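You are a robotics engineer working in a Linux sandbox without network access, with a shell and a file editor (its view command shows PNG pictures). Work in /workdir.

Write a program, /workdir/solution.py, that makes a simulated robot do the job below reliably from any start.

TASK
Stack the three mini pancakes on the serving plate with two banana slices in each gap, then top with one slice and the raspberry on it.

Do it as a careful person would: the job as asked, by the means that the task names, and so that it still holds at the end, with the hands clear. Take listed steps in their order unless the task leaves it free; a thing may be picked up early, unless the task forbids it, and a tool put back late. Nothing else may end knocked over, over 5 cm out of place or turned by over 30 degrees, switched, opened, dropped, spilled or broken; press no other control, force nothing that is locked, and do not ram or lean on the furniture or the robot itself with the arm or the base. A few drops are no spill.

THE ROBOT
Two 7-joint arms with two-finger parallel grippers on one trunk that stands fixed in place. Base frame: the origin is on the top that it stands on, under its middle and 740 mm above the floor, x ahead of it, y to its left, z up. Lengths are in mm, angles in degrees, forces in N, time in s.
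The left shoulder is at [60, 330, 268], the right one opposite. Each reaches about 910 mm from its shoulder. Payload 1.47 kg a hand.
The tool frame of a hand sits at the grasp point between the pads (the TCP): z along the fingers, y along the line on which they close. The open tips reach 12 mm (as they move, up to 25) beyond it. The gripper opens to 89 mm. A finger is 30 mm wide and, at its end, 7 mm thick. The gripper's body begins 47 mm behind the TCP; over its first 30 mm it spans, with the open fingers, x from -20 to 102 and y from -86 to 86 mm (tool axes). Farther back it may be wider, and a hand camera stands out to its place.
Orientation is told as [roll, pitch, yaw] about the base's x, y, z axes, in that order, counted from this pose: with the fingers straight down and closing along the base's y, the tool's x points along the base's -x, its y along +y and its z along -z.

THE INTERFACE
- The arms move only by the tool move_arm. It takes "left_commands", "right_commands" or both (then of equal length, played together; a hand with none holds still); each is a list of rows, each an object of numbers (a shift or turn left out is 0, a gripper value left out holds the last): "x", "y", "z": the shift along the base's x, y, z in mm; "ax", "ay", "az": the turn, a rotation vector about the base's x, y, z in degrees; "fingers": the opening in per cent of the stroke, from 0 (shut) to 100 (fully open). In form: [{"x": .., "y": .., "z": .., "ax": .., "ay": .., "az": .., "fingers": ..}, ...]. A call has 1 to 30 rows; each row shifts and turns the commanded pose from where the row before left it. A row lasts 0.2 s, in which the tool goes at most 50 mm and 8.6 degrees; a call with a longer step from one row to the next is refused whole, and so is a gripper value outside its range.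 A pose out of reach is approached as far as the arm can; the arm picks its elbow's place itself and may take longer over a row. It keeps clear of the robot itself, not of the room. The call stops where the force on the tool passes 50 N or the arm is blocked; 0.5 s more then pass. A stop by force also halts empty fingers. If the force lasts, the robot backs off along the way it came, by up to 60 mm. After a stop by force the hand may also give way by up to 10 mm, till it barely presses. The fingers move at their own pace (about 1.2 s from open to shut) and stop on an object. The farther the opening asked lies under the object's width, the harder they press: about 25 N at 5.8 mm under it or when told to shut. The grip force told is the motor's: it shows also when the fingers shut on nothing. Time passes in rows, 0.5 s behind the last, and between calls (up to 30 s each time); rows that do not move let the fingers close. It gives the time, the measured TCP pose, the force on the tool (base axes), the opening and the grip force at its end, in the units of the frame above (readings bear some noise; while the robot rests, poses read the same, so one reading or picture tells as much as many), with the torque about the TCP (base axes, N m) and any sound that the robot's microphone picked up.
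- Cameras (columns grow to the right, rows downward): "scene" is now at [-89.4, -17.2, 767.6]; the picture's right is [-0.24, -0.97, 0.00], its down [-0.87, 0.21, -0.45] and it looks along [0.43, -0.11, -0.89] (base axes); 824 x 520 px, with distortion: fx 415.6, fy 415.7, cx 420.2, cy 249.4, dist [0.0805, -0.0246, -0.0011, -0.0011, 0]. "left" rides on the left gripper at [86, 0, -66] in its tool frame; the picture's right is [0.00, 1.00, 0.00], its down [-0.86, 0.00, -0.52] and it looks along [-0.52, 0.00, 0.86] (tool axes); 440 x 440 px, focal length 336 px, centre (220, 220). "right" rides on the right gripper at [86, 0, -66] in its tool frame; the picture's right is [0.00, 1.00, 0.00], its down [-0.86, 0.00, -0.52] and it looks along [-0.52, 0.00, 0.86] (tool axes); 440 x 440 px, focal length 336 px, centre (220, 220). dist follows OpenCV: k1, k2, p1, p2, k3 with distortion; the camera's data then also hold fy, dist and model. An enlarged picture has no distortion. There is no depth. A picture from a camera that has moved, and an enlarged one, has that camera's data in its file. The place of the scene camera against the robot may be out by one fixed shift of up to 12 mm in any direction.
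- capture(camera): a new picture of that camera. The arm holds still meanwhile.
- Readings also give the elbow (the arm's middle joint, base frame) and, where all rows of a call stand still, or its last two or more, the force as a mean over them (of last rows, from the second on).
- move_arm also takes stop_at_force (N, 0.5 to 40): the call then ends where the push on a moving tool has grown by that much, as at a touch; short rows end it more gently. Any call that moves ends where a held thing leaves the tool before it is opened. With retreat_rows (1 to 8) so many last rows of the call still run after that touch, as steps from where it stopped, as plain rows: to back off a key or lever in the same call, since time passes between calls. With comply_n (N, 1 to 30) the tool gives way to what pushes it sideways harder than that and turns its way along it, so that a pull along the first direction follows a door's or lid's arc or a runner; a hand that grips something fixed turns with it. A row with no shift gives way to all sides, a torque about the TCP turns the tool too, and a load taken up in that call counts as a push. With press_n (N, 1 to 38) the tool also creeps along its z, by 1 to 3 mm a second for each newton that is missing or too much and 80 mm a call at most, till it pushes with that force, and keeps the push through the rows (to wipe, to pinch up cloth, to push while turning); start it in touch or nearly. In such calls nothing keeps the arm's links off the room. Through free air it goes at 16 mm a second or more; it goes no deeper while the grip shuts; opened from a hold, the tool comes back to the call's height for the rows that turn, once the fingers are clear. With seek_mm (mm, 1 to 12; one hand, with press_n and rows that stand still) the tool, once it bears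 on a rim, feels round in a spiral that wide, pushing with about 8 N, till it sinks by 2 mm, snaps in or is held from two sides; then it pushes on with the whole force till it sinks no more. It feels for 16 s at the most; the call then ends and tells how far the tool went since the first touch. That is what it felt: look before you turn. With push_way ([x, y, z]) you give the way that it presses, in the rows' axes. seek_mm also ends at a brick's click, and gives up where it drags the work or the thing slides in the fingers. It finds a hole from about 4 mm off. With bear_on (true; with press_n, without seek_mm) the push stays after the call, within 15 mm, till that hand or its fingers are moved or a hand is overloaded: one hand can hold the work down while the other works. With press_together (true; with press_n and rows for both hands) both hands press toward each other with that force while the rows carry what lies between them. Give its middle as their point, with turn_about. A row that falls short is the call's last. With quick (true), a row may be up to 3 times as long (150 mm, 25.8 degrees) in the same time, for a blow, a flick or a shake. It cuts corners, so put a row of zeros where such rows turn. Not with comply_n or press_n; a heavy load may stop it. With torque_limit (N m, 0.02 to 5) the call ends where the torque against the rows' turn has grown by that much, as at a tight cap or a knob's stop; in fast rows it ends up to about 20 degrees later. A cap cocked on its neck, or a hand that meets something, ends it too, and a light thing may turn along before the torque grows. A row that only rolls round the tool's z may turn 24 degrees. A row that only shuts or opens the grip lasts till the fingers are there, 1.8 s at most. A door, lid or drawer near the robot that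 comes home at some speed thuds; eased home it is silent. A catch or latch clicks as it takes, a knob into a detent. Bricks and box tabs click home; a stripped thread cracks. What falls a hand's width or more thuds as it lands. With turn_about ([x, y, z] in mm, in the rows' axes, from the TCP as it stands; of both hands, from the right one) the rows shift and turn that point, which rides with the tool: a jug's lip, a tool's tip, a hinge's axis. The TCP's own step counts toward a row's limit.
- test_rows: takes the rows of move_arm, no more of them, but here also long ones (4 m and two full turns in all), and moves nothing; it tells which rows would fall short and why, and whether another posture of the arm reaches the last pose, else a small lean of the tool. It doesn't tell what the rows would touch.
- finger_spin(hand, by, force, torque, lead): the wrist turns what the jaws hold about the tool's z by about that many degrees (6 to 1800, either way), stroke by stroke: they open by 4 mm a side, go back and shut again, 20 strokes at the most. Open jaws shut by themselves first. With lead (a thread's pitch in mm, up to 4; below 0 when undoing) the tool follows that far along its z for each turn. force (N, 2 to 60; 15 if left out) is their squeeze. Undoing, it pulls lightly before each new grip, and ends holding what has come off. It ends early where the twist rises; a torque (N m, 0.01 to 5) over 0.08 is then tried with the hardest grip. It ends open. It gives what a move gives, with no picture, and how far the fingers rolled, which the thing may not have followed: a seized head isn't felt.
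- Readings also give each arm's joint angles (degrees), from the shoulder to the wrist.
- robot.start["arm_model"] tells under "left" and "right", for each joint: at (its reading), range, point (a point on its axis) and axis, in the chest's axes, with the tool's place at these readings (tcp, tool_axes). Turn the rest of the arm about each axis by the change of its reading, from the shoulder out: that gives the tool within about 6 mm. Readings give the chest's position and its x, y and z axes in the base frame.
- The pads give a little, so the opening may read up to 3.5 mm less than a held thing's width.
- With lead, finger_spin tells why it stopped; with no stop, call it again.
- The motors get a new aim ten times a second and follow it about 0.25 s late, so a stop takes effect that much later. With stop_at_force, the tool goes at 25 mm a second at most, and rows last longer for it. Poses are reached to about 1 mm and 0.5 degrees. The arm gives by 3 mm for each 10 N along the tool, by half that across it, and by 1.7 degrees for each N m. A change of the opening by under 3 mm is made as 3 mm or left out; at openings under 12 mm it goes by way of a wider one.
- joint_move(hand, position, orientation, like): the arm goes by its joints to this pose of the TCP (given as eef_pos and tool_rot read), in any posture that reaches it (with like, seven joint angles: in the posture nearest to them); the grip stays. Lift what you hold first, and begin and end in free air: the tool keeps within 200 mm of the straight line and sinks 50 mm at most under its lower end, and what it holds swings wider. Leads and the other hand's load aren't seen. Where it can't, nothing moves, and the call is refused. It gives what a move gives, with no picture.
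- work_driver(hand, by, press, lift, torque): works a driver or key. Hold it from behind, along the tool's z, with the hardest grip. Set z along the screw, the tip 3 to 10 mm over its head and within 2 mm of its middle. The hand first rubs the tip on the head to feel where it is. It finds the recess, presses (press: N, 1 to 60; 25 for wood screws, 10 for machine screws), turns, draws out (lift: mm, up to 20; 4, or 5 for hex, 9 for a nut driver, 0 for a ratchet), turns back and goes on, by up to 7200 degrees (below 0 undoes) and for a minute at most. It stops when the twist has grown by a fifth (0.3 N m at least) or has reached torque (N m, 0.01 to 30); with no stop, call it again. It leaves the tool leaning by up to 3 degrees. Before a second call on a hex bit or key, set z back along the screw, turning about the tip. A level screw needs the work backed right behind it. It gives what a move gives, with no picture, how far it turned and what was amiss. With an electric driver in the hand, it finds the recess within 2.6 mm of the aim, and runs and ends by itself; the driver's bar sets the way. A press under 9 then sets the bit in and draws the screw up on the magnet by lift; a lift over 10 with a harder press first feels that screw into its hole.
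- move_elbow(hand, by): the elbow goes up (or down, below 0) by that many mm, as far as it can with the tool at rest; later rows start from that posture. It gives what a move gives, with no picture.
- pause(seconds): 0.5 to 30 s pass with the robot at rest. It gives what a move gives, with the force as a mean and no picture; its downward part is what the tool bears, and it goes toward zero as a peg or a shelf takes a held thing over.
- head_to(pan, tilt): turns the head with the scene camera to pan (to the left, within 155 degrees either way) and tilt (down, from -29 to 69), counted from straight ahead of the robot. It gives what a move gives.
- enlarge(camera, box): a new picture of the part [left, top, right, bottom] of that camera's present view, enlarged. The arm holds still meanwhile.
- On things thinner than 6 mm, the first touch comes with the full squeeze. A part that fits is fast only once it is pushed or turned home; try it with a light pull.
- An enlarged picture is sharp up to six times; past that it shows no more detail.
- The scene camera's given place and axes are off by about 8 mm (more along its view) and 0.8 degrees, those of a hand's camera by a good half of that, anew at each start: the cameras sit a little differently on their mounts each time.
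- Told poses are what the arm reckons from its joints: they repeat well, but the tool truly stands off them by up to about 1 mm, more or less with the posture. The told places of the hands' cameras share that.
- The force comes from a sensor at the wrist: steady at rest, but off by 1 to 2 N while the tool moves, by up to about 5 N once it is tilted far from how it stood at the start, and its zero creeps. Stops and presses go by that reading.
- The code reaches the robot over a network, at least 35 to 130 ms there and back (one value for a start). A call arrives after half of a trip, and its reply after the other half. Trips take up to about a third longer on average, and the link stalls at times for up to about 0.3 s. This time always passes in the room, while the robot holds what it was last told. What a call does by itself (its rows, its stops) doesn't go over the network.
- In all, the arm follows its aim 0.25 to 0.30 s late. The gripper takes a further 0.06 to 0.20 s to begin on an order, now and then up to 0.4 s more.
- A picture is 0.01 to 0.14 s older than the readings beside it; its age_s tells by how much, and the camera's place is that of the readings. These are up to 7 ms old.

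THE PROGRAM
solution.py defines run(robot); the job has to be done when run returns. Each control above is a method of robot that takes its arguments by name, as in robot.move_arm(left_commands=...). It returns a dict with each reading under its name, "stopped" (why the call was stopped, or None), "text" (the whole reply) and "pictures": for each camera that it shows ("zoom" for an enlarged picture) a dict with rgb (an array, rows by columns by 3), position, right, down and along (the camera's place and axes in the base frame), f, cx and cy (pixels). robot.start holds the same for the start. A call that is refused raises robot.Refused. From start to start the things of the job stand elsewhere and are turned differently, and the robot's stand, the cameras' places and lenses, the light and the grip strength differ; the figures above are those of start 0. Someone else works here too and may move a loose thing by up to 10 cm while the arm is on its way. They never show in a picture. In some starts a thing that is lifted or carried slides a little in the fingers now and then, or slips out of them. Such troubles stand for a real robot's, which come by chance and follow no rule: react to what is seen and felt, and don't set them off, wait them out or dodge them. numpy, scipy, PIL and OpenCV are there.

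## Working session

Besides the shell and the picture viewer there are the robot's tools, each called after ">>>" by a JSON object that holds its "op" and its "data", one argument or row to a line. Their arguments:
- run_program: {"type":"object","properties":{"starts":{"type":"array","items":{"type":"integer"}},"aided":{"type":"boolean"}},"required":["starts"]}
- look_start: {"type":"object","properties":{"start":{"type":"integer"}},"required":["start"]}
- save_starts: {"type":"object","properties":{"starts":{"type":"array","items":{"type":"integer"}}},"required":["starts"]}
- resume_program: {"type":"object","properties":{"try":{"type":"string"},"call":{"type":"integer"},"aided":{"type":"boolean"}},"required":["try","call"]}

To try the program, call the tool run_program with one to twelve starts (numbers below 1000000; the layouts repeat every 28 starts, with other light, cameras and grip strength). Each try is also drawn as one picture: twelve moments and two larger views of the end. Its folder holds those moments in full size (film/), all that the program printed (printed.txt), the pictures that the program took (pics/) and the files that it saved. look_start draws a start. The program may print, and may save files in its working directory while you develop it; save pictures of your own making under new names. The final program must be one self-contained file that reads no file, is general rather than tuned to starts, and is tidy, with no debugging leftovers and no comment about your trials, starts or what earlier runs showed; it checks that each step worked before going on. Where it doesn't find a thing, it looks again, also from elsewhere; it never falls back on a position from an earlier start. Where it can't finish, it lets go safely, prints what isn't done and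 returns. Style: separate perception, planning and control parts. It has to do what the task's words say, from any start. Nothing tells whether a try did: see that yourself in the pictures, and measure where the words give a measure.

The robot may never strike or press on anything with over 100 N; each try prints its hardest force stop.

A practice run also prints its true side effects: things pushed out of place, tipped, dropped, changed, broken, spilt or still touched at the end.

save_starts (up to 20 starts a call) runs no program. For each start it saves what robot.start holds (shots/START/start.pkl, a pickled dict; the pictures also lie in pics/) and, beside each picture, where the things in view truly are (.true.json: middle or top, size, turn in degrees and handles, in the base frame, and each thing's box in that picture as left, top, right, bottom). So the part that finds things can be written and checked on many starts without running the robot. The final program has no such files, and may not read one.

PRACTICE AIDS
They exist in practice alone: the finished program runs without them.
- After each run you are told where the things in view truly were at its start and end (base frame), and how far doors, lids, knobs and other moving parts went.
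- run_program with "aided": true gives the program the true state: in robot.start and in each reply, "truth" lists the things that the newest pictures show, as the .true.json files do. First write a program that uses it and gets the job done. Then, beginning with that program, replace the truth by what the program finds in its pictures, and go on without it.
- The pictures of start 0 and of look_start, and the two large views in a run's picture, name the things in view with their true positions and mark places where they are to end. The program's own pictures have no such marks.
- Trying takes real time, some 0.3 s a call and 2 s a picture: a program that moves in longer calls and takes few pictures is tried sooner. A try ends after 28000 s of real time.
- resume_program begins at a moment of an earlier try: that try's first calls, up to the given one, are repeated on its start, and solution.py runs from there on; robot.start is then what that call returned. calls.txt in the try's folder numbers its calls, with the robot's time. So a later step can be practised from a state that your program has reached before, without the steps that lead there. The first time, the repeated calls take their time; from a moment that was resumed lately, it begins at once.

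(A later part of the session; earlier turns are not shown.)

```bash
cd /workdir; mkdir -p view; python3 -c "
import pickle,cv2,numpy as np
for g in range(0,28,6):
    ims=[]
    for s in range(g,min(g+6,28)):
        d=pickle.load(open(f'shots/{s}/start.pkl','rb'))
        im=d['pictures']['scene']['rgb'][:,:,::-1].copy()
        cv2.putText(im,str(s),(10,30),0,1,(0,0,255),2)
        ims.append(im)
    while len(ims)<6: ims.append(np.zeros_like(ims[0]))
    cv2.imwrite(f'view/m{g//6}.png',np.vstack([np.hstack(ims[i:i+2]) for i in (0,2,4)]))
"; python3 -c "
import pickle
d=pickle.load(open('/workdir/shots/1/start.pkl','rb'))
print(d['text']); print({k:v for k,v in d['pictures']['scene'].items() if k!='rgb'});print({k:v for k,v in d['pictures']['left'].items() if k!='rgb'})
for s in range(28):
    d=pickle.load(open(f'/workdir/shots/{s}/start.pkl','rb'))
    print(s,[(c,p['f'],p['rgb'].shape,p.get('dist'),p.get('model')) for c,p in d['pictures'].items()])
"
```

```text
time_s: 0.0
left_eef_pos: [389.8, -39.0, 336.3]
left_tool_rot: [0.0, 0.0, 0.0]
left_force: [0.0, 0.0, 0.0]
left_moment: [0.0, 0.0, 0.0]
left_opening: 89.0
left_finger_force: 0.0
left_joint angles: [43.9, 3.2, 4.4, 95.4, -0.3, 81.5, -131.6]
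left_elbow: [107.0, 279.2, 557.9]
right_eef_pos: [363.0, -466.3, 330.2]
right_tool_rot: [0.0, 0.0, 0.0]
right_force: [0.0, 0.0, 0.0]
right_moment: [0.0, 0.0, 0.0]
right_opening: 89.0
right_finger_force: 0.1
right_joint angles: [-55.0, -31.7, 22.9, 126.6, 12.0, 83.1, 143.4]
right_elbow: [11.8, -226.0, 543.1]
chest position: [0.2, 0.2, 268.0]
chest axes: [[1.0, 0.0, 0.0], [0.0, 1.0, 0.0], [0.0, 0.0, 1.0]]
{'position': array([ -52.8,  100.3, 1046.4]), 'right': array([-0.4826, -0.8758,  0.    ]), 'down': array([-0.8153,  0.4493, -0.3653]), 'along': array([ 0.3199, -0.1763, -0.9309]), 'f': 532.4, 'cx': 420.2, 'cy': 249.4, 'fy': 532.5, 'dist': array([ 0.0805, -0.0246, -0.0011, -0.0011,  0.    ]), 'model': 'radial', 'age_s': 0.122}
{'position': array([303.8, -37.8, 402.3]), 'right': array([-5.e-04,  1.e+00,  4.e-04]), 'down': array([8.559e-01, 3.000e-04, 5.172e-01]), 'along': array([ 5.172e-01,  6.000e-04, -8.559e-01]), 'f': 335.6, 'cx': 220.0, 'cy': 220.0, 'age_s': 0.111}
0 [('scene', 415.6, (520, 824, 3), array([ 0.0805, -0.0246, -0.0011, -0.0011,  0.    ]), 'radial'), ('right', 335.6, (440, 440, 3), None, None), ('left', 335.6, (440, 440, 3), None, None)]
1 [('scene', 532.4, (520, 824, 3), array([ 0.0805, -0.0246, -0.0011, -0.0011,  0.    ]), 'radial'), ('right', 335.6, (440, 440, 3), None, None), ('left', 335.6, (440, 440, 3), None, None)]
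2 [('scene', 345.4, (520, 824, 3), array([ 0.0805, -0.0246, -0.0011, -0.0011,  0.    ]), 'radial'), ('right', 335.6, (440, 440, 3), None, None), ('left', 335.6, (440, 440, 3), None, None)]
3 [('scene', 712.2, (520, 824, 3), array([ 0.0805, -0.0246, -0.0011, -0.0011,  0.    ]), 'radial'), ('right', 335.6, (440, 440, 3), None, None), ('left', 335.6, (440, 440, 3), None, None)]
4 [('scene', 386.1, (520, 824, 3), array([ 0.0805, -0.0246, -0.0011, -0.0011,  0.    ]), 'radial'), ('right', 335.6, (440, 440, 3), None, None), ('left', 335.6, (440, 440, 3), None, None)]
5 [('scene', 521.5, (520, 824, 3), array([ 0.0805, -0.0246, -0.0011, -0.0011,  0.    ]), 'radial'), ('right', 335.6, (440, 440, 3), None, None), ('left', 335.6, (440, 440, 3), None, None)]
6 [('scene', 343.5, (520, 824, 3), array([ 0.0805, -0.0246, -0.0011, -0.0011,  0.    ]), 'radial'), ('right', 335.6, (440, 440, 3), None, None), ('left', 335.6, (440, 440, 3), None, None)]
7 [('scene', 646.0, (520, 824, 3), array([ 0.0805, -0.0246, -0.0011, -0.0011,  0.    ]), 'radial'), ('right', 335.6, (440, 440, 3), None, None), ('left', 335.6, (440, 440, 3), None, None)]
8 [('scene', 368.1, (520, 824, 3), array([ 0.0805, -0.0246, -0.0011, -0.0011,  0.    ]), 'radial'), ('right', 335.6, (440, 440, 3), None, None), ('left', 335.6, (440, 440, 3), None, None)]
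9 [('scene', 712.2, (520, 824, 3), array([ 0.0805, -0.0246, -0.0011, -0.0011,  0.    ]), 'radial'), ('right', 335.6, (440, 440, 3), None, None), ('left', 335.6, (440, 440, 3), None, None)]
10 [('scene', 712.2, (520, 824, 3), array([ 0.0805, -0.0246, -0.0011, -0.0011,  0.    ]), 'radial'), ('right', 335.6, (440, 440, 3), None, None), ('left', 335.6, (440, 440, 3), None, None)]
11 [('scene', 326.6, (520, 824, 3), array([ 0.0805, -0.0246, -0.0011, -0.0011,  0.    ]), 'radial'), ('right', 335.6, (440, 440, 3), None, None), ('left', 335.6, (440, 440, 3), None, None)]
12 [('scene', 674.9, (520, 824, 3), array([ 0.0805, -0.0246, -0.0011, -0.0011,  0.    ]), 'radial'), ('right', 335.6, (440, 440, 3), None, None), ('left', 335.6, (440, 440, 3), None, None)]
13 [('scene', 658.6, (520, 824, 3), array([ 0.0805, -0.0246, -0.0011, -0.0011,  0.    ]), 'radial'), ('right', 335.6, (440, 440, 3), None, None), ('left', 335.6, (440, 440, 3), None, None)]
14 [('scene', 316.9, (520, 824, 3), array([ 0.0805, -0.0246, -0.0011, -0.0011,  0.    ]), 'radial'), ('right', 335.6, (440, 440, 3), None, None), ('left', 335.6, (440, 440, 3), None, None)]
15 [('scene', 640.7, (520, 824, 3), array([ 0.0805, -0.0246, -0.0011, -0.0011,  0.    ]), 'radial'), ('right', 335.6, (440, 440, 3), None, None), ('left', 335.6, (440, 440, 3), None, None)]
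16 [('scene', 324.6, (520, 824, 3), array([ 0.0805, -0.0246, -0.0011, -0.0011,  0.    ]), 'radial'), ('right', 335.6, (440, 440, 3), None, None), ('left', 335.6, (440, 440, 3), None, None)]
17 [('scene', 712.2, (520, 824, 3), array([ 0.0805, -0.0246, -0.0011, -0.0011,  0.    ]), 'radial'), ('right', 335.6, (440, 440, 3), None, None), ('left', 335.6, (440, 440, 3), None, None)]
18 [('scene', 455.7, (520, 824, 3), array([ 0.0805, -0.0246, -0.0011, -0.0011,  0.    ]), 'radial'), ('right', 335.6, (440, 440, 3), None, None), ('left', 335.6, (440, 440, 3), None, None)]
19 [('scene', 712.2, (520, 824, 3), array([ 0.0805, -0.0246, -0.0011, -0.0011,  0.    ]), 'radial'), ('right', 335.6, (440, 440, 3), None, None), ('left', 335.6, (440, 440, 3), None, None)]
20 [('scene', 330.7, (520, 824, 3), array([ 0.0805, -0.0246, -0.0011, -0.0011,  0.    ]), 'radial'), ('right', 335.6, (440, 440, 3), None, None), ('left', 335.6, (440, 440, 3), None, None)]
21 [('scene', 712.2, (520, 824, 3), array([ 0.0805, -0.0246, -0.0011, -0.0011,  0.    ]), 'radial'), ('right', 335.6, (440, 440, 3), None, None), ('left', 335.6, (440, 440, 3), None, None)]
22 [('scene', 472.1, (520, 824, 3), array([ 0.0805, -0.0246, -0.0011, -0.0011,  0.    ]), 'radial'), ('right', 335.6, (440, 440, 3), None, None), ('left', 335.6, (440, 440, 3), None, None)]
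23 [('scene', 615.5, (520, 824, 3), array([ 0.0805, -0.0246, -0.0011, -0.0011,  0.    ]), 'radial'), ('right', 335.6, (440, 440, 3), None, None), ('left', 335.6, (440, 440, 3), None, None)]
24 [('scene', 699.2, (520, 824, 3), array([ 0.0805, -0.0246, -0.0011, -0.0011,  0.    ]), 'radial'), ('right', 335.6, (440, 440, 3), None, None), ('left', 335.6, (440, 440, 3), None, None)]
25 [('scene', 712.2, (520, 824, 3), array([ 0.0805, -0.0246, -0.0011, -0.0011,  0.    ]), 'radial'), ('right', 335.6, (440, 440, 3), None, None), ('left', 335.6, (440, 440, 3), None, None)]
26 [('scene', 611.1, (520, 824, 3), array([ 0.0805, -0.0246, -0.0011, -0.0011,  0.    ]), 'radial'), ('right', 335.6, (440, 440, 3), None, None), ('left', 335.6, (440, 440, 3), None, None)]
27 [('scene', 712.2, (520, 824, 3), array([ 0.0805, -0.0246, -0.0011, -0.0011,  0.    ]), 'radial'), ('right', 335.6, (440, 440, 3), None, None), ('left', 335.6, (440, 440, 3), None, None)]
```

View /workdir/view/m0.png

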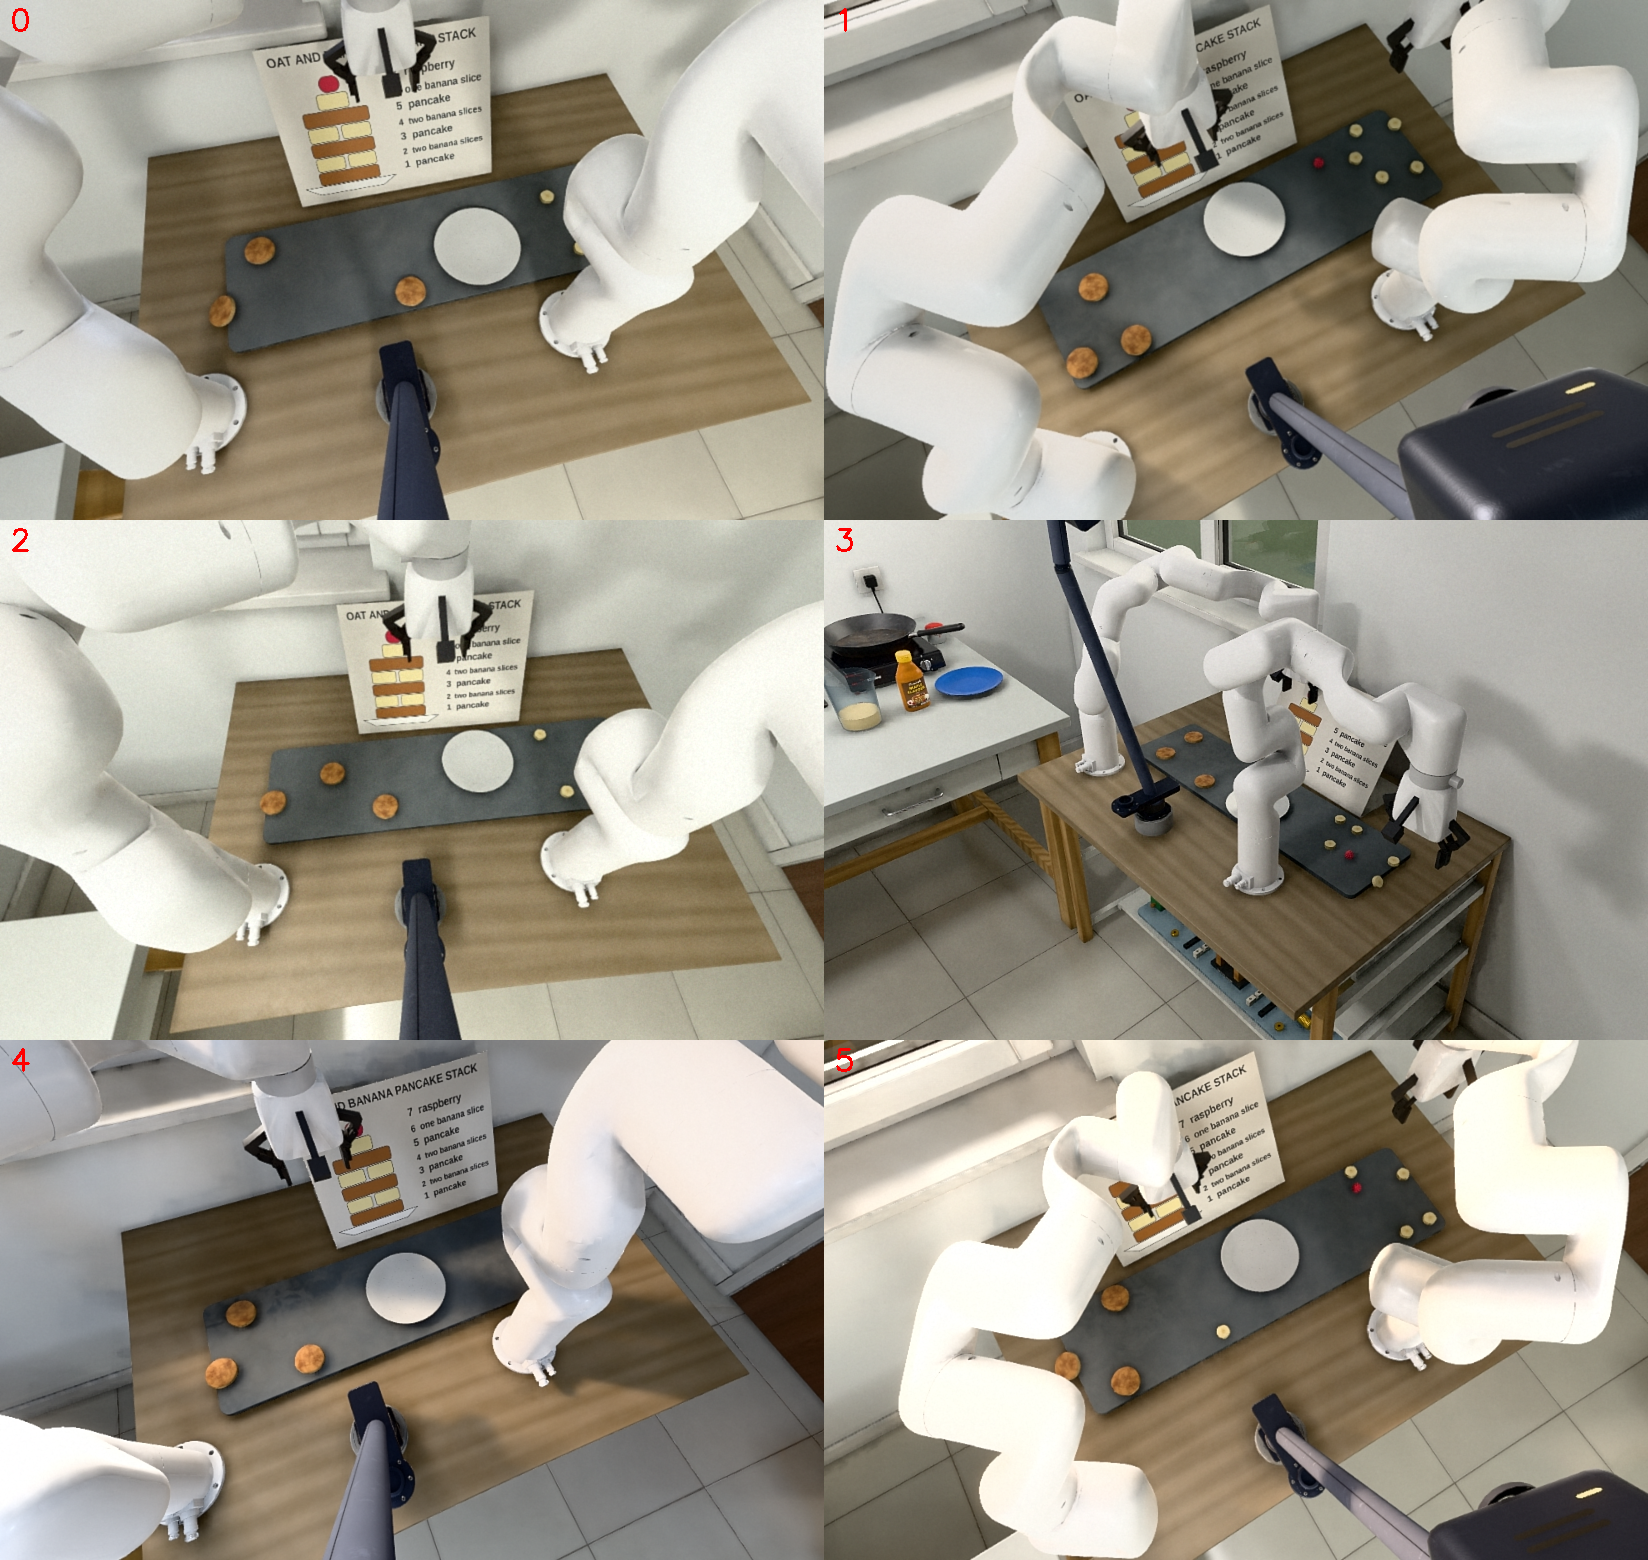

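View /workdir/view/m1.png

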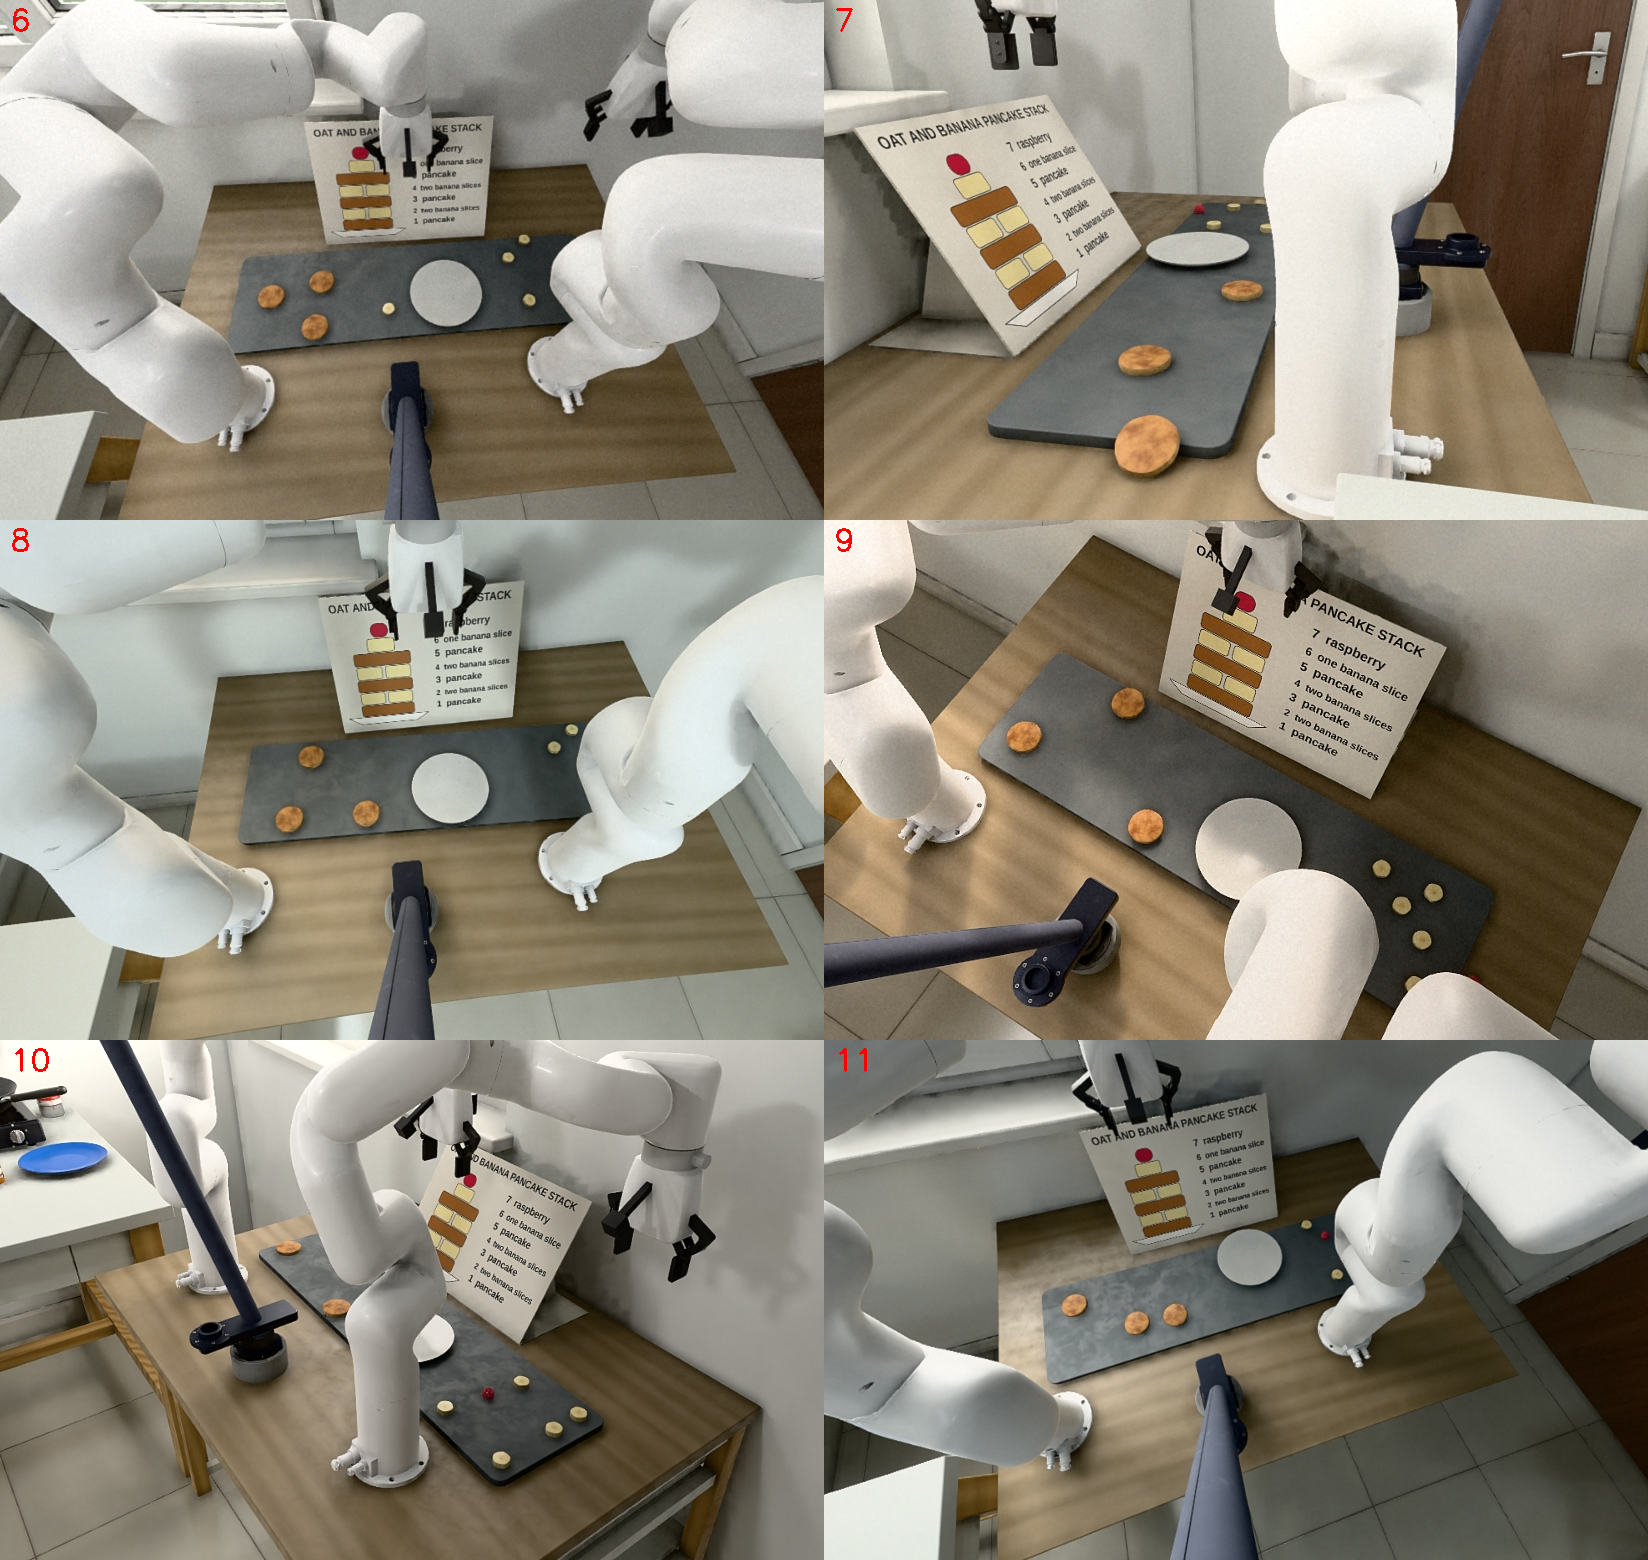

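View /workdir/view/m2.png

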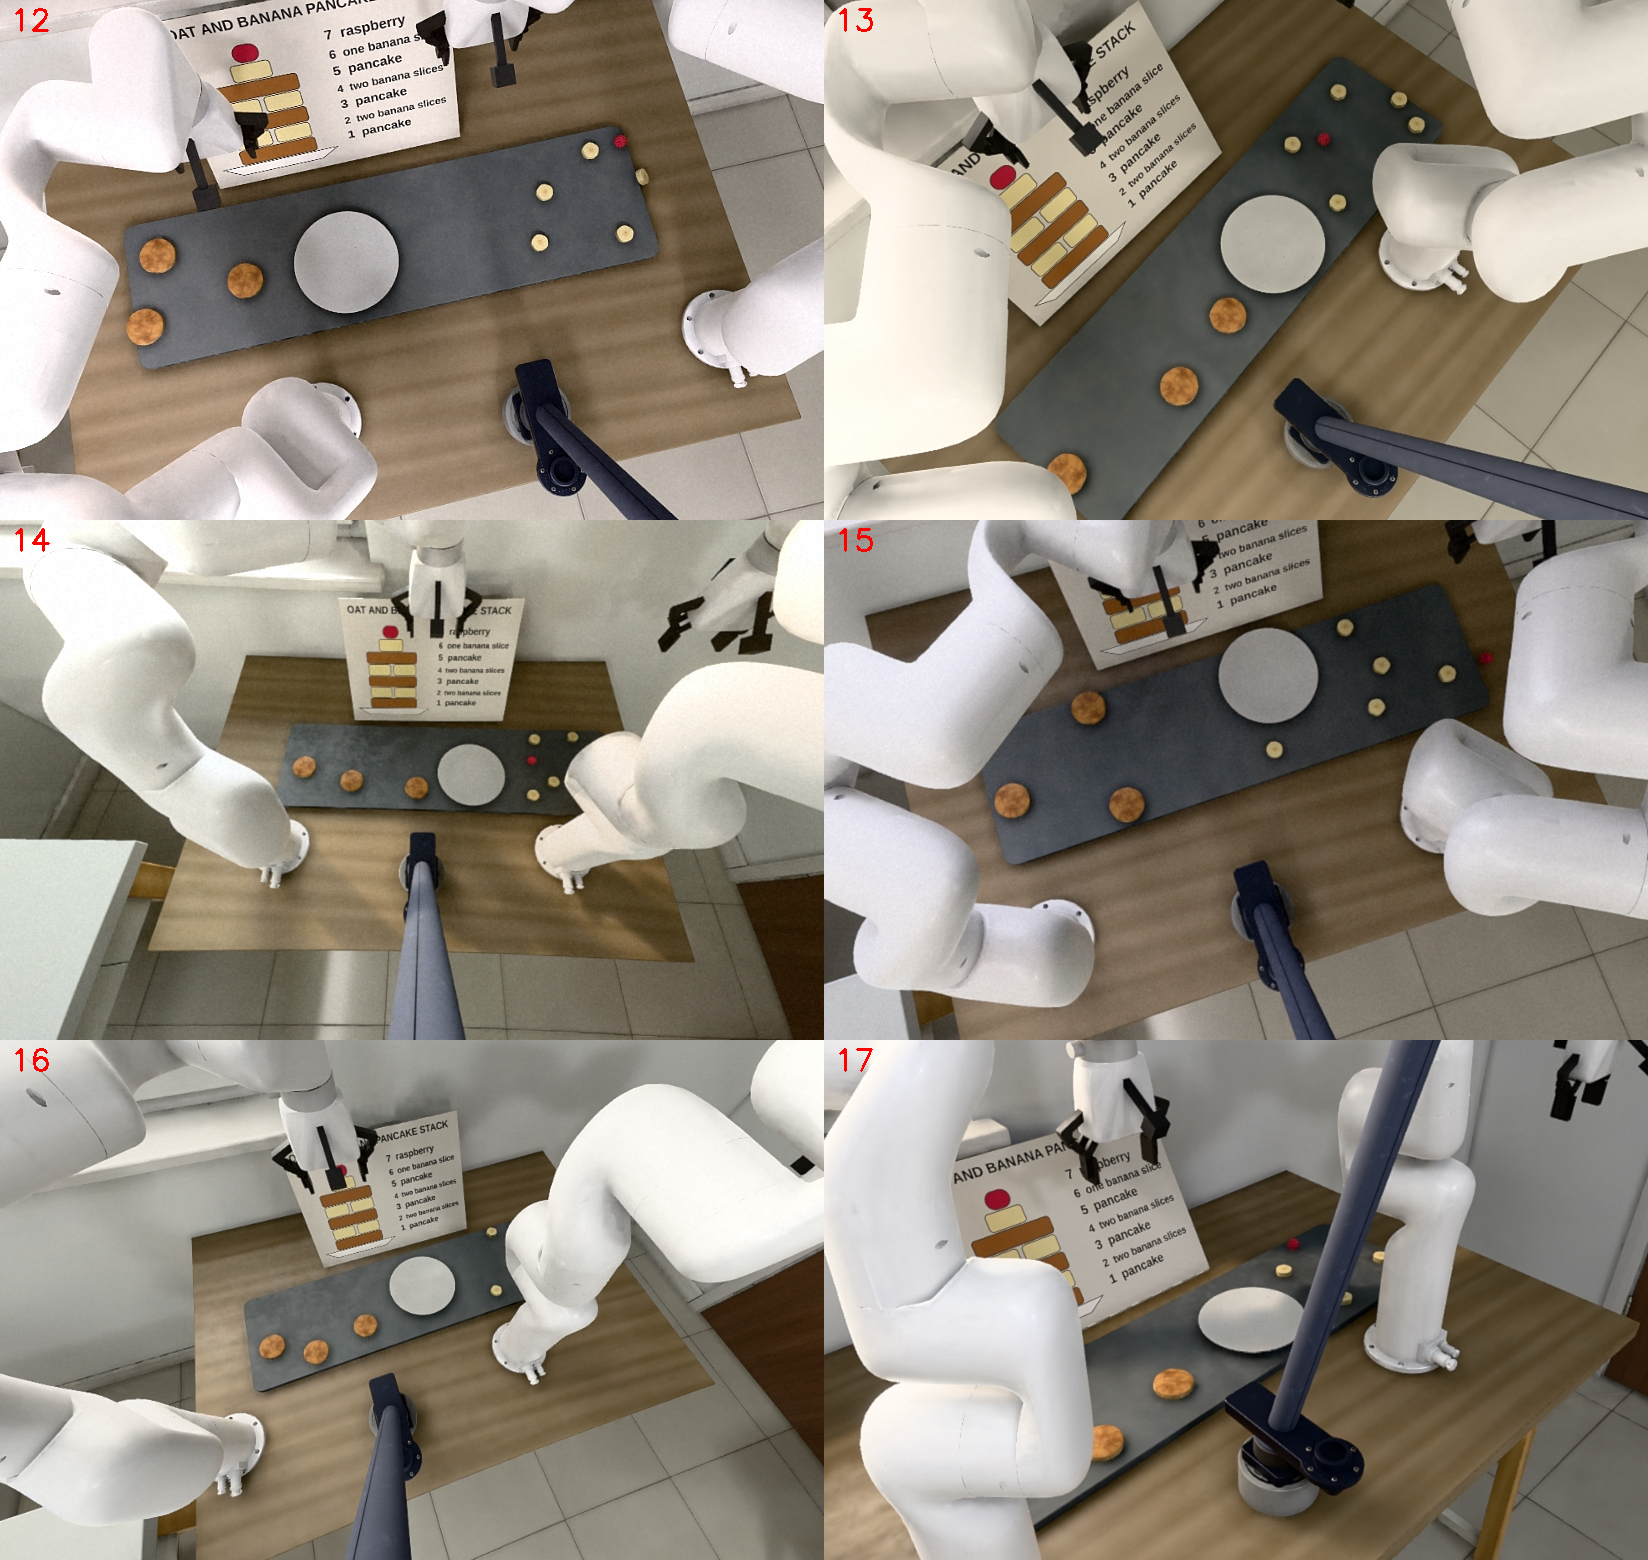

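View /workdir/view/m3.png

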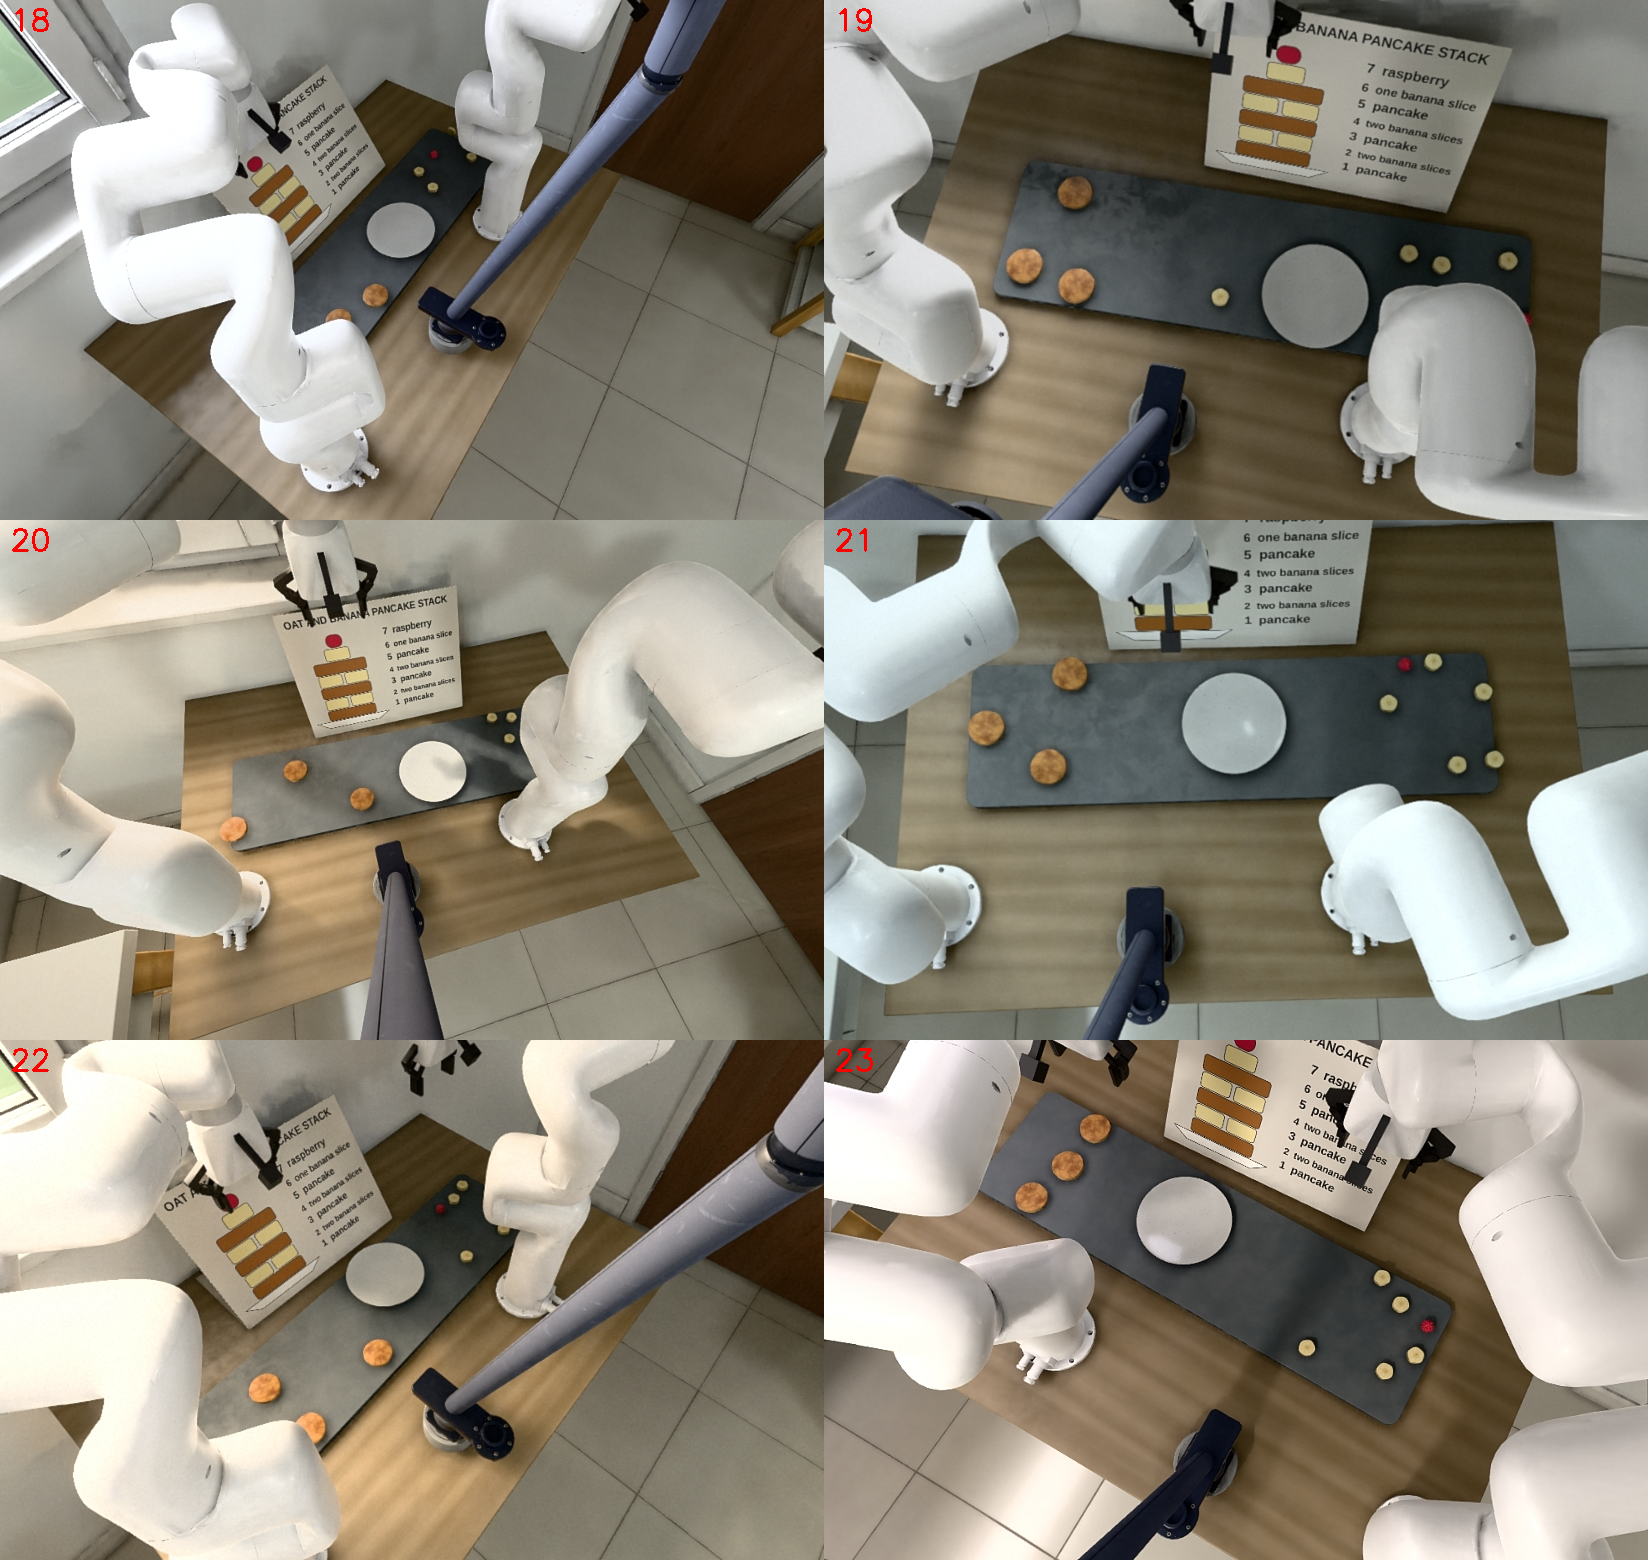

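```bash
cd /workdir; mkdir -p dev; cat > dev/explib.py <<'EOF'
import numpy as np, time
from scipy.spatial.transform import Rotation as Rot
R0=np.diag([-1.,1.,-1.])
class X:
    def __init__(s,robot):
        s.r=robot; s.last=robot.start
        s.p={h:np.array(robot.start[h+'_eef_pos'],float) for h in('left','right')}
        s.R={h:Rot.from_euler('xyz',robot.start[h+'_tool_rot'],degrees=True) for h in('left','right')}
    def go(s,h,p=None,rpy=None,w=None,step=45,hold=0,**kw):
        p=s.p[h] if p is None else np.array(p,float)
        R=s.R[h] if rpy is None else Rot.from_euler('xyz',rpy,degrees=True)
        d=p-s.p[h]; rv=np.degrees((R*s.R[h].inv()).as_rotvec())
        n=max(1,int(np.ceil(max(np.linalg.norm(d)/step,np.linalg.norm(rv)/8))))
        row=dict(zip(('x','y','z','ax','ay','az'),map(float,np.r_[d,rv]/n)))
        if w is not None: row['fingers']=float(np.clip(w/0.89,0,100))
        rows=[row]*n+[{}]*hold
        t=time.time()
        o=s.r.move_arm(**{h+'_commands':rows},**kw)
        s.last=o
        s.p[h]=p; s.R[h]=R
        if o['stopped']: s.p[h]=np.array(o[h+'_eef_pos'],float)
        print(h,'to',np.round(p,1),rpy,'w',w,'->',o[h+'_eef_pos'],o[h+'_tool_rot'],'F',o[h+'_force'],'open',o[h+'_opening'],'ff',o[h+'_finger_force'],'t',o['time_s'],o['stopped'],list(o.get('pictures',{})),round(time.time()-t,1))
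        return o
def tip(w):
    y=35.465-(88.8-w)/2
    return 12+np.sqrt(55**2-y*y)-42.04
def things(o,name): return [t for t in (o['truth']['things'] if isinstance(o['truth'],dict) else o['truth']) if t['name']==name]
EOF
cat dev/explib.py > solution.py; cat >> solution.py <<'EOF'
def run(robot):
    x=X(robot)
    print([k for k in dir(robot) if not k.startswith('_')])
    print(robot.start['truth'])
    o=x.go('left',[330,200,300])
    print(o['text']); print(o.keys())
    # tips on the board
    for w in (89,58,27):
        x.go('left',[310,100,55],w=w,hold=4)
        o=x.go('left',[310,100,20],step=2,stop_at_force=3)
        print(o['text'][:600])
    x.go('left',[234,175,120],w=89)
    x.go('left',[234,175,15.5+tip(57)],w=70)
    for w in (66,62,58.5,62,58,62,57.5,62,57,62,56,62,55,62,54):
        o=x.go('left',w=w,hold=2)
    x.go('left',[234,175,100])
    print(things(x.last,'mini pancake'))
    x.go('left',[234,175,16+tip(57)])
    x.go('left',w=70,hold=3)
    x.go('left',[234,175,150])
    x.go('right',[306,-439,120],w=45)
    x.go('right',[306,-439,15.5+tip(27)],w=40)
    for w in (32,28,32,27,32,26,32,25,32,24):
        o=x.go('right',w=w,hold=2)
    x.go('right',[306,-439,100])
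    print(things(x.last,'banana slice'))
    x.go('right',[306,-439,16+tip(27)])
    x.go('right',w=40,hold=3)
    x.go('right',[306,-439,150])
EOF
```

```text
(no output)
```

>>> {"op": "run_program", "data": {
  "starts": [1],
  "aided": true
}}

```text
start 1: the program ran to its end; ended at 74 s after 44 calls; force stops 0; side effects: none; picture: runs/003_start1/film.png
truly, at the start (base frame, mm): mini pancake middle [234.0, 175.0, 20.0], turned 112.0 degrees; mini pancake middle [372.0, 206.0, 20.0], turned -24.0 degrees; mini pancake middle [243.0, 281.0, 20.0], turned 20.0 degrees; banana slice middle [406.0, -539.0, 19.0], turned 63.0 degrees; banana slice middle [434.0, -454.0, 19.0], turned 31.0 degrees; banana slice middle [291.0, -519.0, 19.0], turned -134.0 degrees; banana slice middle [306.0, -439.0, 19.0], turned -61.0 degrees; banana slice middle [374.0, -415.0, 19.0], turned 45.0 degrees; raspberry middle [402.0, -338.0, 23.0], turned -113.0 degrees; serving plate middle [359.0, -129.0, 21.0], turned 7.0 degrees; recipe card middle [574.0, -119.0, 133.0], turned -90.0 degrees; plating board middle [329.0, -117.0, 7.0], turned -88.0 degrees
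truly, at the end (base frame, mm): mini pancake middle [234.0, 175.0, 20.0], turned 112.0 degrees; mini pancake middle [372.0, 206.0, 20.0], turned -24.0 degrees; mini pancake middle [243.0, 281.0, 20.0], turned 20.0 degrees; banana slice middle [406.0, -539.0, 19.0], turned 63.0 degrees; banana slice middle [434.0, -454.0, 19.0], turned 31.0 degrees; banana slice middle [291.0, -519.0, 19.0], turned -134.0 degrees; banana slice middle [323.0, -454.0, 19.0], turned -62.0 degrees; banana slice middle [374.0, -415.0, 19.0], turned 45.0 degrees; raspberry middle [402.0, -338.0, 23.0], turned -113.0 degrees; serving plate middle [359.0, -129.0, 21.0], turned 7.0 degrees; plating board middle [329.0, -117.0, 7.0], turned -88.0 degrees; recipe card middle [574.0, -119.0, 133.0], turned -90.0 degrees
 40.3] None w 28 -> [308.3, -441.0, 44.6] [-0.6, -0.8, -0.3] F [0.0, -2.2, 8.9] open 28.5 ff 1.5 t 54.0 None [] 2.1
right to [ 306.  -439.    40.3] None w 32 -> [308.8, -441.2, 46.1] [-1.0, -1.0, -0.2] F [0.1, 0.0, 0.1] open 31.7 ff 0.0 t 56.3 None [] 3.1
right to [ 306.  -439.    40.3] None w 27 -> [308.9, -441.2, 46.3] [-1.0, -1.1, -0.2] F [0.3, 0.1, 0.6] open 26.9 ff 0.0 t 57.8 None [] 2.2
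right to [ 306.  -439.    40.3] None w 32 -> [308.9, -441.2, 46.2] [-1.0, -1.1, -0.2] F [0.2, 0.2, 0.0] open 31.7 ff 0.0 t 59.2 None [] 1.3
right to [ 306.  -439.    40.3] None w 26 -> [308.9, -441.2, 46.3] [-1.0, -1.1, -0.2] F [0.1, -0.1, 0.4] open 25.9 ff 0.8 t 60.6 None [] 1.8
right to [ 306.  -439.    40.3] None w 32 -> [308.9, -441.2, 46.2] [-1.0, -1.1, -0.2] F [0.1, 0.0, 0.1] open 32.0 ff 0.0 t 62.0 None [] 1.6
right to [ 306.  -439.    40.3] None w 25 -> [308.9, -441.0, 46.8] [-0.9, -0.9, -0.2] F [0.1, 0.6, 3.9] open 25.3 ff 0.1 t 64.0 None [] 3.1
right to [ 306.  -439.    40.3] None w 32 -> [309.2, -440.8, 46.7] [-1.0, -1.0, -0.2] F [0.0, 0.7, 3.1] open 32.3 ff 0.0 t 65.5 None [] 2.3
right to [ 306.  -439.    40.3] None w 24 -> [309.0, -441.4, 47.0] [-1.2, -1.1, -0.2] F [0.0, -0.2, 4.7] open 24.3 ff 0.4 t 67.1 None [] 2.7
right to [ 306. -439.  100.] None w None -> [305.6, -438.5, 99.9] [-0.1, -0.1, -0.2] F [0.0, 0.0, 0.0] open 24.3 ff 0.2 t 68.1 None [] 2.2
[{'name': 'banana slice', 'centre': [406.0, -539.0, 19.0], 'size': [27.0, 26.0, 10.0], 'yaw': 63.0, 'tilt': 0, 'foot_top_z': [14.0, 24.0]}, {'name': 'banana slice', 'centre': [434.0, -454.0, 19.0], 'size': [27.0, 26.0, 10.0], 'yaw': 31.0, 'tilt': 0, 'foot_top_z': [14.0, 24.0]}, {'name': 'banana slice', 'centre': [291.0, -519.0, 19.0], 'size': [27.0, 26.0, 10.0], 'yaw': -134.0, 'tilt': 0, 'foot_top_z': [14.0, 24.0]}, {'name': 'banana slice', 'centre': [322.0, -448.0, 19.0], 'size': [27.0, 26.0, 10.0], 'yaw': -62.0, 'tilt': 0, 'foot_top_z': [14.0, 24.0]}, {'name': 'banana slice', 'centre': [374.0, -415.0, 19.0], 'size': [27.0, 26.0, 10.0], 'yaw': 45.0, 'tilt': 0, 'foot_top_z': [14.0, 24.0]}]
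right to [ 306.  -439.    40.8] None w None -> [307.4, -439.6, 45.9] [-0.4, -0.3, -0.3] F [-2.0, -1.5, 11.4] open 25.3 ff 1.3 t 69.2 None [] 1.3
right to [ 306.  -439.    40.8] None w 40 -> [307.4, -439.0, 47.4] [-0.5, -0.3, -0.3] F [0.2, -0.1, 0.2] open 40.3 ff 0.1 t 72.3 None [] 4.5
right to [ 306. -439.  150.] None w None -> [305.4, -438.6, 150.8] [-0.2, 0.1, 0.1] F [0.1, 0.0, 0.0] open 40.0 ff 0.0 t 73.9 None [] 1.5
```

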